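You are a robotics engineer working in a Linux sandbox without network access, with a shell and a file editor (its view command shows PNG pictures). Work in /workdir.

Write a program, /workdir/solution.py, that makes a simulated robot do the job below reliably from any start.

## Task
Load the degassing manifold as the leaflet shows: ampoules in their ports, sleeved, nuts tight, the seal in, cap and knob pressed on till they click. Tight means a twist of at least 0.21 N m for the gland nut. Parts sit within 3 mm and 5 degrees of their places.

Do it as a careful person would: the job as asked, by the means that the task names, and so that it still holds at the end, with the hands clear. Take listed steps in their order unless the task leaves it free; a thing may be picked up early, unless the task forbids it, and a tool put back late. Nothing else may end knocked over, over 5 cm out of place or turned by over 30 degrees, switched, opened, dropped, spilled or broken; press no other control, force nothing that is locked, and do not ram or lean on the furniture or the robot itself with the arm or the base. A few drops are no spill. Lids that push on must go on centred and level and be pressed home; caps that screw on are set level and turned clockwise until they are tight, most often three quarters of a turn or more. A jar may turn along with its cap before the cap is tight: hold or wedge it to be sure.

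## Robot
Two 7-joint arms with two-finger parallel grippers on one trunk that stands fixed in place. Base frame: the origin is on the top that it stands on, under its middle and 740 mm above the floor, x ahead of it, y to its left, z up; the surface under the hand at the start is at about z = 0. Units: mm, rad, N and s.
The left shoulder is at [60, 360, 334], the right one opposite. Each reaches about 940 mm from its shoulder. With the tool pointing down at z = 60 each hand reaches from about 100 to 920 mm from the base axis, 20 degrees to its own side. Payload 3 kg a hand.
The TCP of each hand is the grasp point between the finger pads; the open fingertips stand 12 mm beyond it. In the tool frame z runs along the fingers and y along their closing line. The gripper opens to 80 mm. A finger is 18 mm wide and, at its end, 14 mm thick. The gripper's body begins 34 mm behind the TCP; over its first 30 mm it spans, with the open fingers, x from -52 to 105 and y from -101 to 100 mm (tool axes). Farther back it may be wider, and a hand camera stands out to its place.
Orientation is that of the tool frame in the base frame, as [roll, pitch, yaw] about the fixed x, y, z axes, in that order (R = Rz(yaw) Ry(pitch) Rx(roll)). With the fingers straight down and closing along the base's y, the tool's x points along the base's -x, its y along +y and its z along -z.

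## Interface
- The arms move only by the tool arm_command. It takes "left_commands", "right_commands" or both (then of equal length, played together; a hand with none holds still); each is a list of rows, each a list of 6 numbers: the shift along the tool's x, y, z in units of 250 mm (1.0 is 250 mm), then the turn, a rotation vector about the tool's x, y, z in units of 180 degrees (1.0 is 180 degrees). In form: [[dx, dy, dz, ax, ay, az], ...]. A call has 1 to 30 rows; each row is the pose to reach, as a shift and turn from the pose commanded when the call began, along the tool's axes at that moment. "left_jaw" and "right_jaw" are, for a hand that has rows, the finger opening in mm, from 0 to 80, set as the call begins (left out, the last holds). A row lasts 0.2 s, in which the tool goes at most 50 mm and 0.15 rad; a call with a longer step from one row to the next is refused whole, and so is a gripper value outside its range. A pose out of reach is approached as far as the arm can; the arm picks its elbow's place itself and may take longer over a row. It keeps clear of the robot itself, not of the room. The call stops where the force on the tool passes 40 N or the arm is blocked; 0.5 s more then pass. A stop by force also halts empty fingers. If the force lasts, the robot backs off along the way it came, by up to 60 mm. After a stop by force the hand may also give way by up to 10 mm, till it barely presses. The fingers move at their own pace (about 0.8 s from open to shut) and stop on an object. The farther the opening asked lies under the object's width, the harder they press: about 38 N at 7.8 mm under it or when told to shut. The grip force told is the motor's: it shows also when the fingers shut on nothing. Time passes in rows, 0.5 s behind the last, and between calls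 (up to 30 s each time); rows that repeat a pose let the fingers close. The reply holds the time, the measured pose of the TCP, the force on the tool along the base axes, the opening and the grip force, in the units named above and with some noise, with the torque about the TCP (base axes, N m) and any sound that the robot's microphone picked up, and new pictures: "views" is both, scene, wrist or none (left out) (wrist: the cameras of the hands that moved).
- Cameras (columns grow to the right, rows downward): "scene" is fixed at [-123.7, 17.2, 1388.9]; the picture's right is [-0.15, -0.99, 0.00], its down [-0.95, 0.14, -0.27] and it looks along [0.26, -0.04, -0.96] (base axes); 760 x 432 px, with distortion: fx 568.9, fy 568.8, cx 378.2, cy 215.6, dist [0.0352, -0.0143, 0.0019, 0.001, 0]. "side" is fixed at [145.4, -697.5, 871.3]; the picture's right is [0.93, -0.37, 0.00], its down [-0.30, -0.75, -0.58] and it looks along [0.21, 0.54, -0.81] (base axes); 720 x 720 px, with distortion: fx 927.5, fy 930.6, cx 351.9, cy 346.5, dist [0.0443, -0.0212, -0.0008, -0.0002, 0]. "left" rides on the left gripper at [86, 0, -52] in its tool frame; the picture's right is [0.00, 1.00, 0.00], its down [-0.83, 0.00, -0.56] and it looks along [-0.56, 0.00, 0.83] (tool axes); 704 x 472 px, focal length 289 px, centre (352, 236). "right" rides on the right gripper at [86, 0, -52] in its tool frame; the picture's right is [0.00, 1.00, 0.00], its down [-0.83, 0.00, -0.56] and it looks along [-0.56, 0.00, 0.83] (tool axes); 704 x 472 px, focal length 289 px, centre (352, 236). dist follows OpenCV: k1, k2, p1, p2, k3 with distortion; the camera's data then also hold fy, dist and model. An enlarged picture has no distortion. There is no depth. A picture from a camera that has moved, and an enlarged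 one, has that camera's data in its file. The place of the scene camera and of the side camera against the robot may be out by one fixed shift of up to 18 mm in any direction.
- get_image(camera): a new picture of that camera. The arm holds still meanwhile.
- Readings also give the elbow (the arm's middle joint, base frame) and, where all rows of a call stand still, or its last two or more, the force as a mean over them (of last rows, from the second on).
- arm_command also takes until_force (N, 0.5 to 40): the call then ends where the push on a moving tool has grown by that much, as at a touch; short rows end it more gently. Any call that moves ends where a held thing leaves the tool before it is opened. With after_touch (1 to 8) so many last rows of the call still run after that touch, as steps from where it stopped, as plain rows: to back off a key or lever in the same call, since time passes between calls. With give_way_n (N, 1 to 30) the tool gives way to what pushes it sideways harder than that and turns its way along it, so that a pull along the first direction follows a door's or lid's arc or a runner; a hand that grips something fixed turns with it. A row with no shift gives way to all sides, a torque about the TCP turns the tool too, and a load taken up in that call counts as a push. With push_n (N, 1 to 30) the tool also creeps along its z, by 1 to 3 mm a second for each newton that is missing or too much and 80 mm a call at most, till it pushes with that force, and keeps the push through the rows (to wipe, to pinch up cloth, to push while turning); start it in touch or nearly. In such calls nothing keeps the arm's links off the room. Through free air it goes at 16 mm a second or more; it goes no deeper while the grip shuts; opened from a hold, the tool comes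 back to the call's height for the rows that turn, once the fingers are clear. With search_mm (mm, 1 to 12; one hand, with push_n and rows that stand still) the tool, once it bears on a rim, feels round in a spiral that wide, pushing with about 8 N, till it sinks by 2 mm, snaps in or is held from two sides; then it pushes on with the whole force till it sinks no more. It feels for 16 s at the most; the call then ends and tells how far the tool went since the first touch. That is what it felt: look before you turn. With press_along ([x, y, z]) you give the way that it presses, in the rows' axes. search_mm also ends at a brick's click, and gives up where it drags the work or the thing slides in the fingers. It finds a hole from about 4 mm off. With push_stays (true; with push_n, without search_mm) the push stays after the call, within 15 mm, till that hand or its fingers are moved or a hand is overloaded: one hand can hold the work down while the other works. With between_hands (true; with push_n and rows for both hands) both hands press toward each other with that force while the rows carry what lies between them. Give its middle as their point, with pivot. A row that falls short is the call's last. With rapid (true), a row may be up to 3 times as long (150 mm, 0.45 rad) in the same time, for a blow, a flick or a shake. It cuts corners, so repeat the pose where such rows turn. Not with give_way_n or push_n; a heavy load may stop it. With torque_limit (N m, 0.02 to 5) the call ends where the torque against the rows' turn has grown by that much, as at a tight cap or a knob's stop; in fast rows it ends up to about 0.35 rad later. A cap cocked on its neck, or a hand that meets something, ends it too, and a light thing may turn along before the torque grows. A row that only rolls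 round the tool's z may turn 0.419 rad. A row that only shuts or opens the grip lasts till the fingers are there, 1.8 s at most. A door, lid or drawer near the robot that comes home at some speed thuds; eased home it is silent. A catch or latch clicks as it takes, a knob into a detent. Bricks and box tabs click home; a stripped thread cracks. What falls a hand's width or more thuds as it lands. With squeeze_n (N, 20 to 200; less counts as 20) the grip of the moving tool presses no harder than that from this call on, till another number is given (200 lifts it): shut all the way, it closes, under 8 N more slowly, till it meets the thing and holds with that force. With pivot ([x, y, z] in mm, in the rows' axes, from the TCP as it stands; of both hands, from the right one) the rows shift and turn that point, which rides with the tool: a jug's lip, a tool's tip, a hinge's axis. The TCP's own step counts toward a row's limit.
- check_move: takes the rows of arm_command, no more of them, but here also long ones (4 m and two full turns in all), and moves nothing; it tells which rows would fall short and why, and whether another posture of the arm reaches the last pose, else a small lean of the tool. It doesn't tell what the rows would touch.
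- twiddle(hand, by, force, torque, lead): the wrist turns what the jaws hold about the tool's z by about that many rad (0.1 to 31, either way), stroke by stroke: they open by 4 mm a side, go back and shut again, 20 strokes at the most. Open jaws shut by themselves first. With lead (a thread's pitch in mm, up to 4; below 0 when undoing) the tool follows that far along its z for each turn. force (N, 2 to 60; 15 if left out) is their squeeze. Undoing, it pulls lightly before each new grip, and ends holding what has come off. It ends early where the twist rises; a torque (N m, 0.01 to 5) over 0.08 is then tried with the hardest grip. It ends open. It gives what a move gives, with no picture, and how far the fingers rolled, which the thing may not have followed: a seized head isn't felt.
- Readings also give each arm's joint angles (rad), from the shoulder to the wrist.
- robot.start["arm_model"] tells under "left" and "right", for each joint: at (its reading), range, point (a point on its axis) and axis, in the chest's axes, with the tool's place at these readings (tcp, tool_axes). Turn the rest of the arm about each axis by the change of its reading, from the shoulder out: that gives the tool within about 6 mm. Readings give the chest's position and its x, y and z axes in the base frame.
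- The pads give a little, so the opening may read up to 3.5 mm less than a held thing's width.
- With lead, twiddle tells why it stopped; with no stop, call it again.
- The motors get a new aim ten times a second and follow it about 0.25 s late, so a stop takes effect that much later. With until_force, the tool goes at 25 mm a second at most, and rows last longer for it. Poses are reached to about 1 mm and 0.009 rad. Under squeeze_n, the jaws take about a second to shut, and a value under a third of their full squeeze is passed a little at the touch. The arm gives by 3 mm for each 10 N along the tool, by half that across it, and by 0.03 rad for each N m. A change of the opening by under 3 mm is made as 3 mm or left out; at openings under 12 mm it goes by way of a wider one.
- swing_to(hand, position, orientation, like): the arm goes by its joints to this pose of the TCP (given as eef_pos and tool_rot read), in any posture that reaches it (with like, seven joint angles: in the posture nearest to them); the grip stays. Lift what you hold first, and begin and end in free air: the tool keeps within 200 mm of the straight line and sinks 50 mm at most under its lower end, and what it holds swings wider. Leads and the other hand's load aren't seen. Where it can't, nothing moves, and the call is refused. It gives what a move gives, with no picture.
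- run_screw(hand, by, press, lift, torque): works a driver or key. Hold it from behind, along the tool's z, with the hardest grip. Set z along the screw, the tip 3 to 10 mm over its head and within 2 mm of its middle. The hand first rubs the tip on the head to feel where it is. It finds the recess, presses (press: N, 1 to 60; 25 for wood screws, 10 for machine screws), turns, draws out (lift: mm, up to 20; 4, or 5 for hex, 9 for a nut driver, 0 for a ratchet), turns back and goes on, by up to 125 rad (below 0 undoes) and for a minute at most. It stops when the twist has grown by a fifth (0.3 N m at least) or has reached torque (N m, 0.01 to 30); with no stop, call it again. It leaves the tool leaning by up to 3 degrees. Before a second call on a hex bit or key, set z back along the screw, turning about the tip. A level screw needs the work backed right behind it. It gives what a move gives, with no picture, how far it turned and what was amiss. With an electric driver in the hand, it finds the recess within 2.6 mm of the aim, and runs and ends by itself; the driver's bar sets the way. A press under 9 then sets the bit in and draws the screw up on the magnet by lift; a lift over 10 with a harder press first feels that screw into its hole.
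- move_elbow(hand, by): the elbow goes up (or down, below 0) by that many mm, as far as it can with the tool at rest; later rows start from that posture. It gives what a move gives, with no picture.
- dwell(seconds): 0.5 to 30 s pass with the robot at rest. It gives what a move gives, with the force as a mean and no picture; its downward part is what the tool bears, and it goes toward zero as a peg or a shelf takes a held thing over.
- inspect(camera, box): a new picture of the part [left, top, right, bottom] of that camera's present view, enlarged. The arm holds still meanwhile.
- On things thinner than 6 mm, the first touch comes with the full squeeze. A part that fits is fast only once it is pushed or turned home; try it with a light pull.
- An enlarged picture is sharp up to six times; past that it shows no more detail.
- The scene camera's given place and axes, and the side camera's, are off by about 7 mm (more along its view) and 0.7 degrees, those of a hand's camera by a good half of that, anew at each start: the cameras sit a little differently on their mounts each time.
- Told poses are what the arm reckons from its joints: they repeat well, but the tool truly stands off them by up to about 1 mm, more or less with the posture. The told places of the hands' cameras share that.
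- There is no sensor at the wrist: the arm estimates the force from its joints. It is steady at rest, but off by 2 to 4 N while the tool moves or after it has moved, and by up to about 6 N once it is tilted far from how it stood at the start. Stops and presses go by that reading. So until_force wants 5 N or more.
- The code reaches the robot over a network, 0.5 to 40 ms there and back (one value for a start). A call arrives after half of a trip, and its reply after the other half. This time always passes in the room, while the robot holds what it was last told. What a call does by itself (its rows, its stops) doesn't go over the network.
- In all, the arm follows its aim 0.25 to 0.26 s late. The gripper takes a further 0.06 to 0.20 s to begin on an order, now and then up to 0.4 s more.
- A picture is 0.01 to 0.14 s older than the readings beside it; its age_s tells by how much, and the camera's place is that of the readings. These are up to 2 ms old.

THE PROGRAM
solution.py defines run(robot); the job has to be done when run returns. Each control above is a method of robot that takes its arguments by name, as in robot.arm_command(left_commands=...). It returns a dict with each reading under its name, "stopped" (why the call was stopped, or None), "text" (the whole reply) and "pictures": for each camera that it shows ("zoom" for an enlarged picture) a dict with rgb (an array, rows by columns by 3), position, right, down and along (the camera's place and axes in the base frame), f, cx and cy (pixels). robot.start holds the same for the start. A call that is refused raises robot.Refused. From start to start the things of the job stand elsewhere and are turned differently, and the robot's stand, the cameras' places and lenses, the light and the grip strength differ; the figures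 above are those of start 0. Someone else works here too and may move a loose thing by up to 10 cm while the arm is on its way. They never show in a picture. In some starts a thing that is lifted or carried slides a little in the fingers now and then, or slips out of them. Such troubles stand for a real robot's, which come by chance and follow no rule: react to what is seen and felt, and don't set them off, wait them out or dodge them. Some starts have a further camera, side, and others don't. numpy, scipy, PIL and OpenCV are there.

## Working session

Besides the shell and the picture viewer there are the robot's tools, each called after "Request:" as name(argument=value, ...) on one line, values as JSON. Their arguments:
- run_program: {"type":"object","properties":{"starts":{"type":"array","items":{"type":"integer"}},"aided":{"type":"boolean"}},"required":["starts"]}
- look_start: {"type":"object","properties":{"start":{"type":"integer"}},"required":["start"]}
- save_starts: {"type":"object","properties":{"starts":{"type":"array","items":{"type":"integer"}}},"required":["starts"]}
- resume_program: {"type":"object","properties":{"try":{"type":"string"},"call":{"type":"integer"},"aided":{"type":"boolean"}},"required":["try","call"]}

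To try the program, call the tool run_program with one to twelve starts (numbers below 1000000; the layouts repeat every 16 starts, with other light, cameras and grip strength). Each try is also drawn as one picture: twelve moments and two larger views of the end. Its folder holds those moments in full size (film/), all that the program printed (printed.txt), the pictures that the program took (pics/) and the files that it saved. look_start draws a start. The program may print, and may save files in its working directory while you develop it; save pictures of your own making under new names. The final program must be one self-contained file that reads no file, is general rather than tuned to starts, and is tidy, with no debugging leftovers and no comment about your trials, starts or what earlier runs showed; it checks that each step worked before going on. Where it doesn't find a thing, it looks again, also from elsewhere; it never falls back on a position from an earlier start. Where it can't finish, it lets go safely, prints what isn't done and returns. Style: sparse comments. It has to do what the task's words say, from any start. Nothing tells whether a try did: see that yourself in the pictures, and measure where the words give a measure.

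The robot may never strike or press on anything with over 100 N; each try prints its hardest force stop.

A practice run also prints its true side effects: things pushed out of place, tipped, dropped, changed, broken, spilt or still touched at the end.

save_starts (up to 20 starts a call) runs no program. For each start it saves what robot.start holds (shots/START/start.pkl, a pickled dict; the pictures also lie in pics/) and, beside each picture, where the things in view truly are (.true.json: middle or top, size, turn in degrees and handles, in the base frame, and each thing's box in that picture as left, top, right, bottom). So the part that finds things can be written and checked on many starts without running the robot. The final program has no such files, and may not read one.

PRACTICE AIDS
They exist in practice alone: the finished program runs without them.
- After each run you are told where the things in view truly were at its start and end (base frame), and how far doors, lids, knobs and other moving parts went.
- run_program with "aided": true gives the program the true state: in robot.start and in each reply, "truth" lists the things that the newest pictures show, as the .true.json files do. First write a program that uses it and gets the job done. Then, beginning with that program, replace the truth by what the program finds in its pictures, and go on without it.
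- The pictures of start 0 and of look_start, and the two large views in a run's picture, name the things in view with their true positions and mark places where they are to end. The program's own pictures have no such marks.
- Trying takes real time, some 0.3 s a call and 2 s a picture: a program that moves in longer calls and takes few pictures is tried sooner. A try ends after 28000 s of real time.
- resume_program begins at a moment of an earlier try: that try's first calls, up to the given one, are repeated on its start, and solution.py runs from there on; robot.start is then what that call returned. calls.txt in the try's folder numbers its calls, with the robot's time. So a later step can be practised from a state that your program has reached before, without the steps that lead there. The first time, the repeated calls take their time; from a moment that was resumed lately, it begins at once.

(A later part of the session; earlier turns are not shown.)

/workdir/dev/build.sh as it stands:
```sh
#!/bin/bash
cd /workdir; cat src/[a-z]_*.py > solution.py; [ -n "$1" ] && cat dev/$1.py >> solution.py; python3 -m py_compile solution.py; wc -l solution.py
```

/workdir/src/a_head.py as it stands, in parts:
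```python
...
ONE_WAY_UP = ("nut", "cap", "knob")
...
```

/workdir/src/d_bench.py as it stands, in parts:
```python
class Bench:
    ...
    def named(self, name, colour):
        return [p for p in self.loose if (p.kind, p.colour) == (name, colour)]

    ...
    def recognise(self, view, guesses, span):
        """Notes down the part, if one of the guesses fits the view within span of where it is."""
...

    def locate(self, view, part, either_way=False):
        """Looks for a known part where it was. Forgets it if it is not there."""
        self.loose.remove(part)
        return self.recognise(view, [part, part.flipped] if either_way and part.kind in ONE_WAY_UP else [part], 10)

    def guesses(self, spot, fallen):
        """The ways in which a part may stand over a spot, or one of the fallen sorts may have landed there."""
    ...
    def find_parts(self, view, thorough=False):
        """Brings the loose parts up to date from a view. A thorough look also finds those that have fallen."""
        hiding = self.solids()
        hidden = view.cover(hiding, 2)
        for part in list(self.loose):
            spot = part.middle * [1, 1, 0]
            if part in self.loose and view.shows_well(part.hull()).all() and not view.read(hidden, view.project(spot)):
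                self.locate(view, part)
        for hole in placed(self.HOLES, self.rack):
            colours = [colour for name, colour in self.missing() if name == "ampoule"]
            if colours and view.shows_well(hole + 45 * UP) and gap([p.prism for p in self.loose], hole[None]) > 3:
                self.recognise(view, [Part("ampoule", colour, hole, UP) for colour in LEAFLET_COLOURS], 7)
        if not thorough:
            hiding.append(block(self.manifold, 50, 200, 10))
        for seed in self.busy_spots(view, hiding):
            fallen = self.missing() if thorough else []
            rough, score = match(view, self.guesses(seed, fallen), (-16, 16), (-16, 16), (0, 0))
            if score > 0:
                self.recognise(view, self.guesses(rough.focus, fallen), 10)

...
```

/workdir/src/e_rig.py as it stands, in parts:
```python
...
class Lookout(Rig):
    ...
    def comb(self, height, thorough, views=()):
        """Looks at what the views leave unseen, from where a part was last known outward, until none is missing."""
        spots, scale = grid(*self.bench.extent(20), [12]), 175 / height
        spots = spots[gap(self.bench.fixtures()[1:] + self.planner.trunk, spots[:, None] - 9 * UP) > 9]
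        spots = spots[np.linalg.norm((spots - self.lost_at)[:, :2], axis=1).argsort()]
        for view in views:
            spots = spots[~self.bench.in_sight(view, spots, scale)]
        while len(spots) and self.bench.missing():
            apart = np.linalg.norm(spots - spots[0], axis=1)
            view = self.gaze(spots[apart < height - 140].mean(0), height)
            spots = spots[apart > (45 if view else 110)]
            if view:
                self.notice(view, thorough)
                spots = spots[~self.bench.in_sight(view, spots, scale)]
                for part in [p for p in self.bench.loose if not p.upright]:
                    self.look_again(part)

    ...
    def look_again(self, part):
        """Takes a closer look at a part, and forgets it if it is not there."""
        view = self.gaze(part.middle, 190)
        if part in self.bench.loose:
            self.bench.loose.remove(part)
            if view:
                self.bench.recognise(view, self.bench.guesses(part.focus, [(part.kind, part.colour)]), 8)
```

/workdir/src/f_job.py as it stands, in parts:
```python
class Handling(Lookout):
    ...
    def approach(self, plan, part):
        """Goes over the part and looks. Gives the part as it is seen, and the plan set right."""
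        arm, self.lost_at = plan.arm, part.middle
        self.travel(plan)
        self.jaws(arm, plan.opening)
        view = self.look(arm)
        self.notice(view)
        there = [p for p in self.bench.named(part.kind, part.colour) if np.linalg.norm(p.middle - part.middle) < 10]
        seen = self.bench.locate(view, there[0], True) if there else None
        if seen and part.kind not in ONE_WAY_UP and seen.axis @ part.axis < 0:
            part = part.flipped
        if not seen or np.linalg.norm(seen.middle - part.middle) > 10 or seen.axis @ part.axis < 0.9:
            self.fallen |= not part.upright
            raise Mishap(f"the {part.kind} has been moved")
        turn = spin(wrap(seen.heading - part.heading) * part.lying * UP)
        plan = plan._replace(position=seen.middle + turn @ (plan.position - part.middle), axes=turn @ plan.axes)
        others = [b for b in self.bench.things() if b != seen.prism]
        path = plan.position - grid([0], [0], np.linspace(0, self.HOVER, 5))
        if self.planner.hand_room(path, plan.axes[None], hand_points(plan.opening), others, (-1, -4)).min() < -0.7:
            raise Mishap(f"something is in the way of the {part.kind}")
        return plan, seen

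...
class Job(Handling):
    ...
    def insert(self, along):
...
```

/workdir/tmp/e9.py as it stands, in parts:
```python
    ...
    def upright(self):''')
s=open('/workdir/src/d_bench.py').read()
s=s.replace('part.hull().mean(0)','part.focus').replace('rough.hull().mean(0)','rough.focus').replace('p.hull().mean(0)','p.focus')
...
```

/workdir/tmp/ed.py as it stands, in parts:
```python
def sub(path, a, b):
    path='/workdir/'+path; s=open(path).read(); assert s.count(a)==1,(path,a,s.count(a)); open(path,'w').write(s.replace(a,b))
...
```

```bash
cd /workdir && cat tmp/ed.py && python3 - <<'E'
import sys; sys.path.insert(0,'tmp')
from ed import *
sub('src/d_bench.py','''    def locate(self, view, part, either_way=False):
        """Looks for a known part where it was. Forgets it if it is not there."""
        self.loose.remove(part)
        return self.recognise(view, [part, part.flipped] if either_way and part.kind in ONE_WAY_UP else [part], 10)
''','''    def identify(self, view, part):
        """Sees from close by what is there where a part was, and which way up."""
        near = [p for p in self.loose if np.linalg.norm(p.middle - part.middle) < 17]
        self.loose = [p for p in self.loose if p not in near]
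        fallen = [p for p in self.guesses(part.focus, [(part.kind, part.colour)]) if p.kind == part.kind]
        return self.recognise(view, [part, *near, *fallen] + [part.flipped] * (part.kind in ONE_WAY_UP), 10)
''')
sub('src/d_bench.py','''                self.locate(view, part)
''','''                self.loose.remove(part)
                self.recognise(view, [part], 10)
''')
sub('src/f_job.py','''        there = [p for p in self.bench.named(part.kind, part.colour) if np.linalg.norm(p.middle - part.middle) < 10]
        seen = self.bench.locate(view, there[0], True) if there else None
        if seen and part.kind not in ONE_WAY_UP and seen.axis @ part.axis < 0:
            part = part.flipped
        if not seen or np.linalg.norm(seen.middle - part.middle) > 10 or seen.axis @ part.axis < 0.9:
''','''        seen = self.bench.identify(view, part)
        if seen and part.kind not in ONE_WAY_UP and seen.axis @ part.axis < 0:
            part = part.flipped
        same = seen and (seen.kind, seen.colour) == (part.kind, part.colour)
        if not same or np.linalg.norm(seen.middle - part.middle) > 10 or seen.axis @ part.axis < 0.9:
''')
sub('src/e_rig.py','''        if part in self.bench.loose:
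            self.bench.loose.remove(part)
            if view:
                self.bench.recognise(view, self.bench.guesses(part.focus, [(part.kind, part.colour)]), 8)
''','''        if view:
            self.bench.identify(view, part)
        elif part in self.bench.loose:
            self.bench.loose.remove(part)
''')
E
cat dev/mock.py; cat src/b_arm.py
```

```text
def sub(path, a, b):
    path='/workdir/'+path; s=open(path).read(); assert s.count(a)==1,(path,a,s.count(a)); open(path,'w').write(s.replace(a,b))
def between(path, a, b, new):
    path='/workdir/'+path; s=open(path).read(); assert s.count(a)==1,(path,a,s.count(a)); i=s.index(a); j=s.index(b,i+1) if b else len(s); open(path,'w').write(s[:i]+new+s[j:])
"""Kinematic mock with perfect sight. usage: mock.py mode starts...; mode: n plain, t random troubles"""
import sys,os,pickle,copy,time,numpy as np,types
sys.path.insert(0,'/workdir/tmp'); sys.path.insert(0,'/workdir/dev'); from truth import truth
from logs import kind_of,MS
from scipy.spatial.transform import Rotation as Rot
class Refused(Exception): pass
def make(n,mode):
    G={}; exec(compile(open(os.environ.get('SOL','/workdir/solution.py')).read(),'solution.py','exec'),G); g=types.SimpleNamespace(**G); UP=g.UP; rng=np.random.default_rng(n); TT=truth(n%16)
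    P=[g.Part(kind_of(t),g.KINDS[kind_of(t)].colour or t['name'].split()[0],np.r_[t['centre'][:2],0.],UP) for t in TT if kind_of(t)]
    M=np.r_[MS[n%16],0.]; L=next(t for t in TT if 'leaflet' in t['name']); yaw=np.radians(L['yaw']+90)
    world=g.Bench([]); world.manifold,world.rack,world.leaflet=M,M+[120,0,0],np.r_[g.placed([-96,0,0],[*L['centre'][:2],yaw])[:2],yaw]; world.loose=P
    def drop(p,around,spread,keep):
        for _ in range(500):
            a=rng.uniform(0,6.28); spot=around*[1,1,0]+rng.uniform(.3,1)*spread*np.array([np.cos(a),np.sin(a),0])
            if g.gap(world.things()+[g.Prism(0,0,99,50),g.Prism(-16,360,99,0,84,98),g.Prism(-16,-360,99,0,84,98)],spot[None]+3*UP)>g.KINDS[p.kind].radius+keep and spot[0]>60: break
        return p.resting(spot)
    class Mock:
        def __init__(s):
            s.Refused=Refused; s.start=pickle.load(open(f'/workdir/shots/{n%16}/start.pkl','rb'))
            s.arms={h:g.Arm(s.start,h) for h in('left','right')}; s.t=0; s.held={}; s.events=[]
        def reply(s,stopped=None,text=''):
            r=dict(stopped=stopped,text=text,time=round(s.t,1))
            for h,a in s.arms.items():
                r[h+'_eef_pos']=a.pose[0].tolist(); r[h+'_tool_rot']=Rot.from_matrix(a.pose[1]).as_euler('xyz').tolist(); r[h+'_joint angles']=a.q.tolist()
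                r[h+'_gripper_width']=a.width; r[h+'_ft_force']=[0,0,0]
            return r
        def dwell(s,seconds): return s.reply()
        def swing_to(s,hand,position,orientation,like):
            a=s.arms[hand]; s.t+=1+1.3*abs(a.q-like).max(); old=a.pose[0]; a.q=np.array(like); a.pose=np.array(position),Rot.from_euler('xyz',orientation).as_matrix()
            if mode=='t' and hand in s.held and s.held[hand].kind!='ampoule' and rng.random()<.08:
                p=s.held.pop(hand); a.width=0; b=rng.uniform(0,6.28); k=rng.random()
                p=g.replace(p,axis=UP if k<.2 or p.kind=='seal' else -UP if k<.45 else np.array([np.cos(b),np.sin(b),0]))
                world.loose.append(drop(p,(old+position)/2,80,3)); s.events.append(('drop',world.loose[-1])); return s.reply('left the tool','left the tool')
            near=[p for p in world.loose if p.kind!='ampoule' and np.linalg.norm(p.middle-position)<80]
            if mode=='t' and near and hand not in s.held and rng.random()<.1:
                world.loose.remove(near[0]); world.loose.append(drop(near[0],near[0].middle,100,10)); s.events.append(('move',world.loose[-1]))
            return s.reply()
        def arm_command(s,**k):
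            h='left' if 'left_commands' in k else 'right'; a=s.arms[h]; rows=np.array(k[h+'_commands']); assert len(rows)<=30
            d=np.diff(np.vstack([np.zeros(6),rows]),axis=0); assert np.linalg.norm(d[:,:3],axis=1).max()*250<=50.01,'step'
            assert np.linalg.norm(d[:,3:],axis=1).max()*np.pi<=(0.419 if not abs(d[:,:5]).any() else 0.15),'turn'
            p,R=a.pose; s.t+=0.5+0.2*len(rows)
            if h+'_jaw' in k:
                old=a.width; a.width=k[h+'_jaw']; assert 0<=a.width<=80
                if h in s.held:
                    t=s.held.pop(h).moved(p,R); (world.fitted if t.middle[2]>40 else world.loose).append(t if t.middle[2]>40 else t.resting(t.middle*[1,1,0]))
                if a.width==0:
                    for t in world.loose+world.fitted:
                        m=(t.middle-p)@R
                        if (abs(m)<[11,old/2,19]).all() and (t in world.loose or t.kind=='nut'):
                            (world.loose if t in world.loose else world.fitted).remove(t); t=t.moved(-p).moved(0,R.T); s.held[h]=t.moved(-t.middle*[0,1,0]); a.width=t.width(np.array([0,1,0])); break
            for r in rows:
                pose=p+R@r[:3]*250,R@Rot.from_rotvec(r[3:]*np.pi).as_matrix()
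                q,ok=a.solve(pose[0][None],pose[1][None],a.q[None],8)
                if not ok[0] or a.freedom(q[0])<0: return s.reply(None,'out of reach')
                a.q=q[0]; a.pose=pose
            if 'torque_limit' in k: return s.reply('torque')
            return s.reply(None,'snap' if k.get('until_force',0) in(22,32) else '')
        def get_image(s,camera): return dict(pictures={camera:dict(s.start['pictures'][camera],rgb=np.full((4,4,3),90,np.uint8)+np.arange(4,dtype=np.uint8)[:,None]*np.arange(4,dtype=np.uint8)[:,None,None])},text='',stopped=None)
        def inspect(s,camera,box): r=s.get_image(camera); r['pictures']={'zoom':r['pictures'][camera]}; return r
    B=g.Bench
    def ff(b,v): b.manifold,b.rack,b.leaflet=world.manifold,world.rack,world.leaflet; return True
    def sees(v,p): return np.linalg.norm((p.middle-v.position)[:2])<max(v.position[2],130)*(1.5 if v.position[2]>380 else .9)
    def fp(b,v,thorough=False):
        known=[p for p in b.loose if sees(v,p)]; b.loose=[p for p in b.loose if p not in known]
        for p in world.loose:
            if sees(v,p) and (p.upright or thorough or any(np.linalg.norm(p.middle-k.middle)<10 for k in known)) and all(np.linalg.norm(p.middle-k.middle)>12 for k in b.loose): b.loose.append(g.replace(p))
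    def rec(b,v,guesses,span):
        for p in world.loose:
            if np.linalg.norm(p.middle-guesses[0].middle)<span+8 and p.kind in [x.kind for x in guesses]:
                b.loose=[k for k in b.loose if np.linalg.norm(k.middle-p.middle)>17]+[g.replace(p)]; return b.loose[-1]
    B.in_sight=lambda b,v,spots,scale: np.linalg.norm((spots-v.position)[:,:2],axis=1)<max(v.position[2],130)*(1.4 if v.position[2]>380 else .8)
    B.find_fixtures=ff; B.refine_fixtures=lambda *a:None; B.fit_mount=lambda *a:np.zeros(6); B.find_parts=fp; B.recognise=rec; B.find_place=lambda b,v,along,h:b.place(along)
    G['seen_in_hand']=lambda v,h:h; G['match']=lambda v,p,*a:(p[0],1)
    return G,Mock(),world
if __name__=='__main__':
  for n in map(int,sys.argv[2:]):
    os.makedirs(f'/tmp/mock/{n}',exist_ok=True); os.chdir(f'/tmp/mock/{n}')
    G,m,w=make(n,sys.argv[1]); t=time.time(); G['run'](m)
    o=open('out.txt').read(); print(n,len(w.fitted)==15,'sim',round(m.t),'cpu',round(time.time()-t),'mishaps',o.count('MISHAP'),'gazes',o.count('gaze'),'free',o.count(' free '),'sweep',o.count(' sweep '),'events',len(m.events),flush=True)
# Upright solid: a rectangle widened by radius; slope leans its front face back.
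Prism = namedtuple("Prism", "x y top radius half_x half_y yaw slope bottom", defaults=(0, 0, 0, 0, -999))
# How an arm stands at the start of a straight move.
Plan = namedtuple("Plan", "cost arm q position axes opening", defaults=(None,))
# Room that the hand keeps from things and over the bench.
TRAVEL, WORK = (12, 34), (2, 1)


def gap(prisms, points, radii=0.0):
    """Least distance of each set of points (or balls) from the prisms, counted up to 40 mm."""
    radii = np.broadcast_to(radii, points.shape[:-1])
    least = np.full(points.shape[:-1], 40.0)
    for b in prisms:
        dx, dy, z = points[..., 0] - b.x, points[..., 1] - b.y, points[..., 2]
        reach = radii + b.radius + np.hypot(b.half_x, b.half_y) + 40
        near = (z - radii < b.top + 40) & (abs(dx) < reach) & (abs(dy) < reach)
        dx, dy, z = dx[near], dy[near], z[near]
        u, v = dx * np.cos(b.yaw) + dy * np.sin(b.yaw), dy * np.cos(b.yaw) - dx * np.sin(b.yaw)
        u = np.maximum(u - b.half_x, (b.slope * z - u - b.half_x) / np.hypot(1, b.slope))
        v = abs(v) - b.half_y
        side = np.hypot(np.maximum(u, 0), np.maximum(v, 0)) + np.minimum(np.maximum(u, v), 0) - b.radius
        end = np.maximum(z - b.top, b.bottom - z)
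        distance = np.hypot(np.maximum(side, 0), np.maximum(end, 0))
        inside = np.minimum(np.maximum(side, end), 0)
        least[near] = np.minimum(least[near], distance + inside - radii[near])
    return least.min(-1)


def hand_points(opening):
    """Points on the gripper's outside, in the tool frame."""
    half, flanks = opening / 2, grid([-1, 1], np.linspace(-96, 96, 9), [-62, -103])
    flanks[:, 0] *= 27 - abs(flanks[:, 1]) / 11
    return np.vstack([
        flanks,
        grid([-18, -6, 6, 18], np.linspace(-94, 94, 17), [-34]),
        grid([-18, 0, 18], [-101, 101], [-45, -70]),
        grid([-52, -30], [-16, 0, 16], [-44, -79]),
        grid([-11, 0, 11], [-13, 0, 13], [-11, 11]) @ spin([0, -0.6, 0]).T + [91, 0, -67],
        [[45, 0, -82], [65, 0, -74]],
        grid([-9, 0, 9], [-half, half], [12, 2, -8]),
        grid([-6, 6], [-half - 14, half + 14], [12]),
        grid([-9, 0, 9], [-half - 14, half + 14], [8, -8]),
        grid([-11, 11], [-half - 26, half + 26], [-24]),
    ])


def balls(a, b, radius, count):
    return np.c_[np.linspace(a, b, count), np.full(count, radius)]


class Arm:
    """One arm's kinematics and shape, and what it was last told."""

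    def __init__(self, start, side):
        model, chest = start["arm_model"][side], np.array(start["chest position"])
        self.side, self.sign = side, 1 if side == "left" else -1
        self.zero = np.array(model["at"])
        self.low, self.high = np.array(model["range"]).T
        self.points, self.axes = model["point"] + chest, unit(np.array(model["axis"]))
        self.tcp = model["tcp"] + chest
        self.tool = Rotation.from_matrix(np.transpose(model["tool_axes"])).as_matrix()
        self.shoulder, _, upper, elbow, wrist, _, flange = self.points
        s, a, z = self.shoulder, self.axes, self.tool[:, 2]
        fore, plate = a[4] * np.sign(a[4] @ (wrist - elbow)), -self.sign * a[5]
        hand = np.vstack([balls([0, -70, -70], [0, 70, -70], 42, 5), [[93, 0, -65, 20], [0, 0, -10, 30]]])
        hand[:, :3] = hand[:, :3] @ self.tool.T + self.tcp
        links = [
            (0, balls(s - 72 * a[1], s + 72 * a[1], 60, 5)),
            (2, balls(s, upper - 60 * unit(upper - s), 60, 6)),
            (3, balls(elbow - 56 * a[3], elbow + 56 * a[3], 58, 3)),
            (4, balls(wrist - 310 * fore, wrist - 170 * fore, 58, 4)),
            (4, balls(wrist - 150 * fore + 45 * plate, wrist + 78 * plate, 52, 4)),
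            (5, balls(wrist, flange - 107 * z, 50, 3)),
            (5, balls(flange - 145 * z, flange - 30 * z, 46, 4)),
            (6, hand),
        ]
        self.link = np.concatenate([[k] * len(b) for k, b in links])
        self.centres, self.radii = np.hsplit(np.vstack([b for _, b in links]), [3])
        self.radii = self.radii[:, 0]
        self.read(start)
        self.aim = self.pose
        self.mount, self.cast = np.zeros(6), np.ones(3)
        self.held = None
        position, axes = np.array([[370.0, 330 * self.sign, 550]]), tool_axes(np.zeros(1))
        q = self.solve(position, axes, self.seeds(position, axes, False)[1][:1], 30)[0]
        self.parking = Plan(0, self, q[0], position[0], axes[0])

    def read(self, reply):
        value = lambda name: np.array(reply[f"{self.side}_{name}"], float)
        self.q, self.width = value("joint angles"), float(value("gripper_width"))
        self.pose = value("eef_pos"), Rotation.from_euler("xyz", value("tool_rot")).as_matrix()
        self.force = value("ft_force")

    def frames(self, q):
        turn, shift, turns, shifts = np.eye(3), np.zeros(3), [], []
        for axis, point, angle in zip(self.axes, self.points, (q - self.zero).T):
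            k, angle = np.cross(np.eye(3), axis), angle[:, None, None]
            joint = np.eye(3) + np.sin(angle) * k + (1 - np.cos(angle)) * (k @ k)
            shift = shift + (turn @ (point - joint @ point)[..., None])[..., 0]
            turn = turn @ joint
            turns.append(turn)
            shifts.append(shift)
        return np.stack(turns, 1), np.stack(shifts, 1)

    def forward(self, q):
        turns, shifts = self.frames(q)
        return turns[:, 6] @ self.tcp + shifts[:, 6], turns[:, 6] @ self.tool

    def shape(self, q):
        turns, shifts = self.frames(q)
        return (turns[:, self.link] @ self.centres[..., None])[..., 0] + shifts[:, self.link]

    def solve(self, position, axes, q, rounds):
        """Postures for the given tool poses, from the postures q, and which of them were found."""
        middle = (self.low + self.high) / 2
        for _ in range(rounds):
            turns, shifts = self.frames(q)
            tcp = turns[:, 6] @ self.tcp + shifts[:, 6]
            twist = Rotation.from_matrix(axes @ (turns[:, 6] @ self.tool).transpose(0, 2, 1)).as_rotvec()
            error = np.c_[(position - tcp) / 300, twist]
            about = (turns @ self.axes[..., None])[..., 0]
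            pivots = (turns @ self.points[..., None])[..., 0] + shifts
            jacobian = np.concatenate([np.cross(about, tcp[:, None] - pivots) / 300, about], 2)
            normal = jacobian.transpose(0, 2, 1) @ jacobian + 3e-4 * np.eye(6)
            step = (jacobian @ np.linalg.solve(normal, error[..., None]))[..., 0]
            q = middle + wrap(q + step / np.maximum(1, abs(step).max(1, keepdims=True) / 0.4) - middle)
            q[:, 3] = np.maximum(q[:, 3], 0.52)
        return q, abs(error).max(1) < 2e-3

    def seeds(self, position, axes, unusual):
        """Starting postures for each tool pose: the plain one, or many with the elbow and wrist turned."""
        if unusual:
            q = np.random.default_rng(0).uniform([-1.7, -0.3, 0, 1.5, -3, -0.5, 0], [1.7, 1.3, 1, 2.9, 3, 2, 0], (40, 7))
            q[:, 2] = -q[:, 0] * (0.5 + q[:, 2] / 2)
        else:
            q = np.array([[-0.7 * turn, 0.3, turn, 2, 0, 0.8, 0] for turn in (0, -0.5, 0.5)])
        index = np.repeat(np.arange(len(axes)), len(q))
        q = np.tile(q, (len(axes), 1))
        out = position[index] - self.shoulder
        q[:, 0] += self.axes[0, 2] * np.arctan2(out[:, 1], out[:, 0])
        rest = self.forward(q)[1].transpose(0, 2, 1) @ axes[index]
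        roll = np.arctan2(rest[:, 1, 0] - rest[:, 0, 1], rest[:, 0, 0] + rest[:, 1, 1])
        q[:, 6] = roll * np.sign(self.axes[6] @ self.tool[:, 2])
        return index, q

    def freedom(self, q):
        return np.minimum(q - self.low, self.high - q).min(-1)


class Planner:
    """Chooses postures and ways that keep the arms off the bench's things and each other."""

    def __init__(self, arms):
        self.arms = arms
        self.trunk = [Prism(0, 0, 60, 52), Prism(-15, 0, 130, 50), Prism(-40, 0, 2000, 45)]
        self.trunk_corners = [np.vstack([ring(45, 0), ring(45, 330)])]
        for arm in arms:
            x, y, _ = arm.shoulder
            self.trunk += [Prism(x, y, 148, 105.5, bottom=28), Prism(x, y, 280, 86), Prism(-16, y, 30, 0, 84, 98)]
            self.trunk_corners += [grid([-100, 68], [y - 98, y + 98], [0, 30]), np.vstack([ring(70, 0, y), ring(70, 330, y)]) + [x, 0, 0]]

    def hand_room(self, position, axes, points, things, margins):
        points = points @ axes.transpose(0, 2, 1) + position[:, None]
        room, height = np.minimum(gap(things, points) - margins[0], gap(self.trunk, points)), points[..., 2].min(1) - margins[1]
        return np.where(height > 0, room, np.minimum(room, height))

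    def arm_room(self, arm, q, things, other_parked=False):
        def apart(a, mine, b, theirs):
            distance = np.linalg.norm(a[:, :, None] - b[:, None], axis=-1) - mine[:, None] - theirs
            return distance.min((1, 2))

        other = next(a for a in self.arms if a is not arm)
        beside = other.shape((other.parking.q if other_parked else other.q)[None])
        centres, link, radii = arm.shape(q), arm.link, arm.radii
        outer, hand, inner = (link >= 3) & (link < 6), link == 6, link < 3
        return np.minimum.reduce([
            gap(things, centres[:, outer], radii[outer]) - 12,
            gap(self.trunk, centres[:, outer], radii[outer]),
            (centres[:, outer, 2] - radii[outer]).min(1) - 15,
            apart(centres[:, link > 0], radii[link > 0], beside, other.radii) - (12 if other_parked else 22),
            apart(centres[:, link > 4], radii[link > 4], centres[:, inner], radii[inner]) - 15,
            apart(centres[:, hand], radii[hand], centres[:, link == 4][:, :5], radii[link == 4][:5]) - 5,
        ])

    def options(self, arm, path, axes, opening, things, spared=(), unusual=False):
        """Plans, best first, for a straight path (positions by orientation) that starts in free air.

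        Along the path the hand may come close to the things, and the spared ones don't count."""
        others, points = [b for b in things if b not in spared], hand_points(opening)
        room = self.hand_room(path[0], axes, points, things, TRAVEL)
        for position in path[1:]:
            room = np.minimum(room, self.hand_room(position, axes, points, others, WORK))
        path, axes, room = path[:, room > 0], axes[room > 0], room[room > 0]
        if not len(axes):
            return []
        index, q = arm.seeds(path[0], axes, unusual)
        first, cost = q, 4 / (room[index] + 1.5)
        for step, position in enumerate(path):
            q, found = arm.solve(position[index], axes[index], q, 8 if step else 30)
            first = first if step else q
            keep = found & (arm.freedom(q) > 0.07)
            if not keep.any():
                return []
            index, q, first, cost = index[keep], q[keep], first[keep], cost[keep]
            slack = self.arm_room(arm, q, things, other_parked=True)
            strain = np.maximum(0, np.c_[0.45 - arm.freedom(q), 0.9 - q[:, 3], 0.6 - abs(q[:, 5])]) @ [6, 3, 4]
            cost = cost + (strain + 0.06 * np.maximum(0, 20 - slack)) / len(path) + np.where(slack > 0, 0, np.inf)
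        cost += 0.3 * abs(first - arm.q).max(1) + 0.4 * abs(first[:, [2, 4]]).sum(1) + 0.1 * abs(first[:, 6] + 0.8)
        return [Plan(cost[i], arm, first[i], path[0, index[i]], axes[index[i]], opening)
                for i in np.argsort(cost) if np.isfinite(cost[i])]

    def room(self, arm, q, points, things, margins):
        return np.minimum(self.hand_room(*arm.forward(q), points, things, margins), self.arm_room(arm, q, things))

    def stops(self, arm, goal):
        """Postures that a way from the present one to goal may lead through."""
        between = np.linspace(arm.q, goal, 5)
        position, axes = arm.forward(between)
        position[1:4] = np.linspace(position[0], position[4], 5)[1:4]
        inward = level(arm.shoulder - position)
        stops = [arm.solve(position + lift * UP + pull * inward, axes, between, 15)[0]
                 for lift in (0, 50, 130, 260) for pull in (-120, 0, 120)]
        hubs = grid([arm.q[0], goal[0], -0.3], [-0.5, 0], [0], [2.3], [0], [1.2], [arm.q[6], goal[6]])
        scatter = np.repeat(between, 8, 0) + np.random.default_rng(0).normal(0, 0.35, (40, 7))
        stops = np.vstack(stops + [hubs, scatter])
        return stops[arm.freedom(stops) > 0.08]

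    def way(self, arm, goal, points, things, refused):
        """The postures to swing through, ending with goal."""
        def clear(a, b):
            if any(abs(np.r_[a, b] - pair).max() < 0.1 for pair in refused):
                return False
            q = np.linspace(a, b, int(abs(b - a).max() / 0.03) + 3)
            tcp = arm.forward(q)[0]
            if np.linalg.norm(tcp - np.linspace(tcp[0], tcp[-1], len(q)), axis=1).max() > 170:
                return False
            if tcp[:, 2].min() < min(tcp[0, 2], tcp[-1, 2]) - 40:
                return False
            room = self.room(arm, q, points, things, TRAVEL)
            tight_ends = [min(room[i], 0) - 1 + 30 * abs(q - q[i]).max(1) for i in (0, -1)]
            return (room >= np.minimum(0, np.minimum(*tight_ends))).all()

        if clear(arm.q, goal):
            return [goal]
        stops = self.stops(arm, goal)
        nodes = np.vstack([arm.q, goal, stops[self.room(arm, stops, points, things, TRAVEL) > 5]])
        change = abs(nodes[:, None] - nodes)
        tilt = 1 + arm.forward(nodes)[1][:, 2, 2]
        time = 1 + change.max(2) + 0.3 * change.sum(2) + 4 * tilt
        checked = set()
        for _ in range(400):
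            before = dijkstra(time, indices=0, return_predecessors=True)[1]
            if before[1] < 0:
                break
            route = [1]
            while route[0]:
                route.insert(0, before[route[0]])
            for leg in zip(route, route[1:]):
                if leg not in checked and not clear(*nodes[list(leg)]):
                    time[leg] = 0
                    break
                checked.add(leg)
            else:
                return list(nodes[route[1:]])
        raise Mishap("there is no clear way for the arm")
```

```bash
cd /workdir && bash dev/build.sh log && (python3 dev/mock.py n 0 1 3 4 5 6 7 8 & python3 dev/mock.py n 9 10 11 12 13 14 15 2; wait) 2>&1 | tail -20
```

```text
1636 solution.py
0 True sim 653 cpu 25 mishaps 0 gazes 0 free 3 sweep 0 events 0
9 True sim 722 cpu 42 mishaps 1 gazes 0 free 6 sweep 0 events 0
1 True sim 675 cpu 33 mishaps 0 gazes 0 free 4 sweep 0 events 0
3 True sim 615 cpu 18 mishaps 0 gazes 0 free 1 sweep 0 events 0
10 True sim 821 cpu 58 mishaps 1 gazes 0 free 9 sweep 0 events 0
4 True sim 649 cpu 25 mishaps 0 gazes 0 free 3 sweep 0 events 0
11 True sim 589 cpu 15 mishaps 0 gazes 0 free 0 sweep 0 events 0
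5 True sim 617 cpu 23 mishaps 0 gazes 0 free 2 sweep 0 events 0
6 True sim 605 cpu 19 mishaps 0 gazes 0 free 1 sweep 0 events 0
12 True sim 669 cpu 35 mishaps 0 gazes 0 free 4 sweep 0 events 0
13 True sim 582 cpu 15 mishaps 0 gazes 0 free 0 sweep 0 events 0
7 True sim 715 cpu 42 mishaps 0 gazes 0 free 6 sweep 0 events 0
14 True sim 719 cpu 40 mishaps 0 gazes 0 free 6 sweep 0 events 0
8 True sim 636 cpu 22 mishaps 0 gazes 0 free 2 sweep 0 events 0
15 True sim 620 cpu 21 mishaps 0 gazes 0 free 2 sweep 0 events 0
Not done: green ampoule, red ampoule, yellow ampoule, blue ampoule, white sleeve, white sleeve, white sleeve, white sleeve, brass nut, brass nut, brass nut, brass nut, brown seal, blue cap, orange knob (it cannot find the sleeve)
2 False sim 1781 cpu 218 mishaps 8 gazes 302 free 0 sweep 0 events 0
```

```bash
cd /workdir && (timeout 560 python3 dev/mock.py t 107 112 115 121 128 134 137 & timeout 560 python3 dev/mock.py t 106 122 138 105 110 119 126; wait) 2>&1 | tail -20
```

```text
107 True sim 626 cpu 19 mishaps 2 gazes 2 free 1 sweep 0 events 2
Not done: white sleeve, brass nut, brass nut, brass nut, brass nut, brown seal, blue cap, orange knob (the sleeve is out of reach)
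106 False sim 367 cpu 80 mishaps 22 gazes 21 free 6 sweep 0 events 4
112 True sim 917 cpu 78 mishaps 7 gazes 15 free 16 sweep 0 events 6
115 True sim 876 cpu 54 mishaps 6 gazes 15 free 10 sweep 0 events 6
122 True sim 1215 cpu 121 mishaps 11 gazes 13 free 29 sweep 0 events 8
121 True sim 880 cpu 57 mishaps 10 gazes 12 free 11 sweep 0 events 9
138 True sim 1273 cpu 129 mishaps 12 gazes 10 free 35 sweep 0 events 9
128 True sim 1362 cpu 158 mishaps 13 gazes 15 free 40 sweep 0 events 10
105 True sim 840 cpu 59 mishaps 5 gazes 6 free 11 sweep 0 events 4
Not done: white sleeve, brass nut, brass nut, brass nut, brass nut, brown seal, blue cap, orange knob (the sleeve is out of reach)
134 False sim 249 cpu 30 mishaps 12 gazes 11 free 4 sweep 0 events 4
110 True sim 744 cpu 43 mishaps 3 gazes 4 free 7 sweep 0 events 3
137 True sim 1064 cpu 93 mishaps 12 gazes 22 free 20 sweep 0 events 11
119 True sim 819 cpu 62 mishaps 5 gazes 5 free 11 sweep 0 events 5
126 True sim 717 cpu 41 mishaps 3 gazes 3 free 7 sweep 0 events 3
```

```bash
cd /workdir && grep -v "swing" /tmp/mock/106/out.txt | cut -c1-220 | tail -60 | head -45; echo ======; grep -v "swing" /tmp/mock/134/out.txt | cut -c1-220 | tail -48 | head -24
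```

```text
262 292.1 verify 1
262 292.1 == load sleeve white -31 0 cpu 47.5
262 292.1 free <white sleeve [410. 415.   0.] [0. 0. 1.]> <left cost 1.7 at [412. 415.  71.] z [-0.29  0.04 -0.96] y [0.13 0.99 0.  ] open 36.0>
266 297.7 approach <white sleeve [410. 415.   0.] [0. 0. 1.]> <white sleeve [410. 415.   0.] [0. 0. 1.]> <left cost 1.7 at [412. 415.  71.] z [-0.29  0.04 -0.96] y [0.13 0.99 0.  ] open 36.0>
271 303.4 picked <white sleeve [-2.9  0.  15.4] [ 0.3  -0.   -0.96]> 20.000000000000007
279 313.6 put <white sleeve [336.  25.   0.] [0. 0. 1.]> <left cost 0.7 at [338.  24.  70.] z [-0.26  0.15 -0.96] y [0.5  0.87 0.  ] open 36.00000000000001>
283 319.4 approach <white sleeve [336.  25.   0.] [0. 0. 1.]> <white sleeve [336.  25.   0.] [0. 0. 1.]> <right cost 2.6 at [336.  25.  71.] z [ 0.  0. -1.] y [-0.5   0.87  0.  ] open 36.0>
288 325.1 picked <white sleeve [ 0.  0. 16.] [-0. -0. -1.]> 20.0
293 329.4 aim <white sleeve [ 0.  0. 16.] [-0. -0. -1.]> [0. 0. 0.] [0. 0. 0.]
296 335.5 seated [ 0.   0.  49.5] [0. 0. 0.] False
299 337.5 verify 1
299 337.5 == load sleeve white -93 0 cpu 49.4
299 337.5   again <white sleeve [154.7 268.3   0. ] [0. 0. 1.]> missing []
299 337.5 gaze [154.69 268.25   6.  ] 190 []
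303 341.0 MISHAP load 0 the sleeve is out of reach
303 341.0 == load sleeve white -93 1 cpu 52.0
303 341.0   again <white sleeve [154.7 268.3   0. ] [0. 0. 1.]> missing []
303 341.0 gaze [154.69 268.25   6.  ] 190 []
306 343.2 MISHAP load 1 the sleeve is out of reach
306 343.2 == load sleeve white -93 2 cpu 54.5
306 343.2   again <white sleeve [154.7 268.3   0. ] [0. 0. 1.]> missing []
306 343.2 gaze [154.69 268.25   6.  ] 190 []
309 345.3 MISHAP load 2 the sleeve is out of reach
309 345.3 == load sleeve white -93 3 cpu 57.0
309 345.3   again <white sleeve [154.7 268.3   0. ] [0. 0. 1.]> missing []
309 345.3 gaze [154.69 268.25   6.  ] 190 []
312 347.1 MISHAP load 3 the sleeve is out of reach
312 347.1 == load sleeve white -93 4 cpu 59.6
312 347.1   again <white sleeve [154.7 268.3   0. ] [0. 0. 1.]> missing []
312 347.1 gaze [154.69 268.25   6.  ] 190 []
315 349.1 MISHAP load 4 the sleeve is out of reach
315 349.1 == load sleeve white -93 5 cpu 62.1
315 349.1   again <white sleeve [154.7 268.3   0. ] [0. 0. 1.]> missing []
315 349.1 gaze [154.69 268.25   6.  ] 190 []
318 351.1 MISHAP load 5 the sleeve is out of reach
318 351.1 == load sleeve white -93 6 cpu 64.5
318 351.1   again <white sleeve [154.7 268.3   0. ] [0. 0. 1.]> missing []
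318 351.1 gaze [154.69 268.25   6.  ] 190 []
321 352.8 MISHAP load 6 the sleeve is out of reach
321 352.8 == load sleeve white -93 7 cpu 66.9
321 352.8   again <white sleeve [154.7 268.3   0. ] [0. 0. 1.]> missing []
321 352.8 gaze [154.69 268.25   6.  ] 190 []
324 354.9 MISHAP load 7 the sleeve is out of reach
324 354.9 == load sleeve white -93 8 cpu 69.3
324 354.9   again <white sleeve [154.7 268.3   0. ] [0. 0. 1.]> missing []
======
186 199.8 verify 1
186 199.8 == load sleeve white -93 0 cpu 373.8
191 206.7 MISHAP load 0 the sleeve has been moved
191 206.7 == load sleeve white -93 1 cpu 374.1
191 206.7 gaze [270. 260.  12.] 280 [('sleeve', 'white')]
195 210.8 free <white sleeve [230.6 334.5   0. ] [0. 0. 1.]> <right cost 1.2 at [231. 335.  71.] z [ 0.  0. -1.] y [-0.71 -0.71  0.  ] open 36.0>
198 213.5 MISHAP load 1 the sleeve has been moved
198 213.5 == load sleeve white -93 2 cpu 374.9
198 213.5 gaze [243.91 338.44  12.  ] 280 [('sleeve', 'white')]
201 217.1 free <white sleeve [221.1 393.5   0. ] [0. 0. 1.]> <right cost 2.1 at [223. 393.  71.] z [-0.26  0.15 -0.96] y [-0.5  -0.87  0.  ] open 36.0>
204 221.4 MISHAP load 2 the sleeve has been moved
204 221.4 == load sleeve white -93 3 cpu 376.4
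204 221.4 free <white sleeve [196.8 351.8   0. ] [0. 0. 1.]> <right cost 2.0 at [202. 351.  71.] z [-0.43  0.06 -0.9 ] y [-0.13 -0.99  0.  ] open 36.0>
207 224.0 MISHAP load 3 the sleeve has been moved
207 224.0 == load sleeve white -93 4 cpu 377.3
207 224.0 gaze [219.13 351.84  12.  ] 280 [('sleeve', 'white')]
210 229.5   again <white sleeve [154.1 358.8   0. ] [0. 0. 1.]> missing []
210 229.5 gaze [154.09 358.84   6.  ] 190 []
213 231.4 MISHAP load 4 the sleeve is out of reach
213 231.4 == load sleeve white -93 5 cpu 379.4
213 231.4   again <white sleeve [154.1 358.8   0. ] [0. 0. 1.]> missing []
213 231.4 gaze [154.09 358.84   6.  ] 190 []
216 233.3 MISHAP load 5 the sleeve is out of reach
216 233.3 == load sleeve white -93 6 cpu 381.4
```

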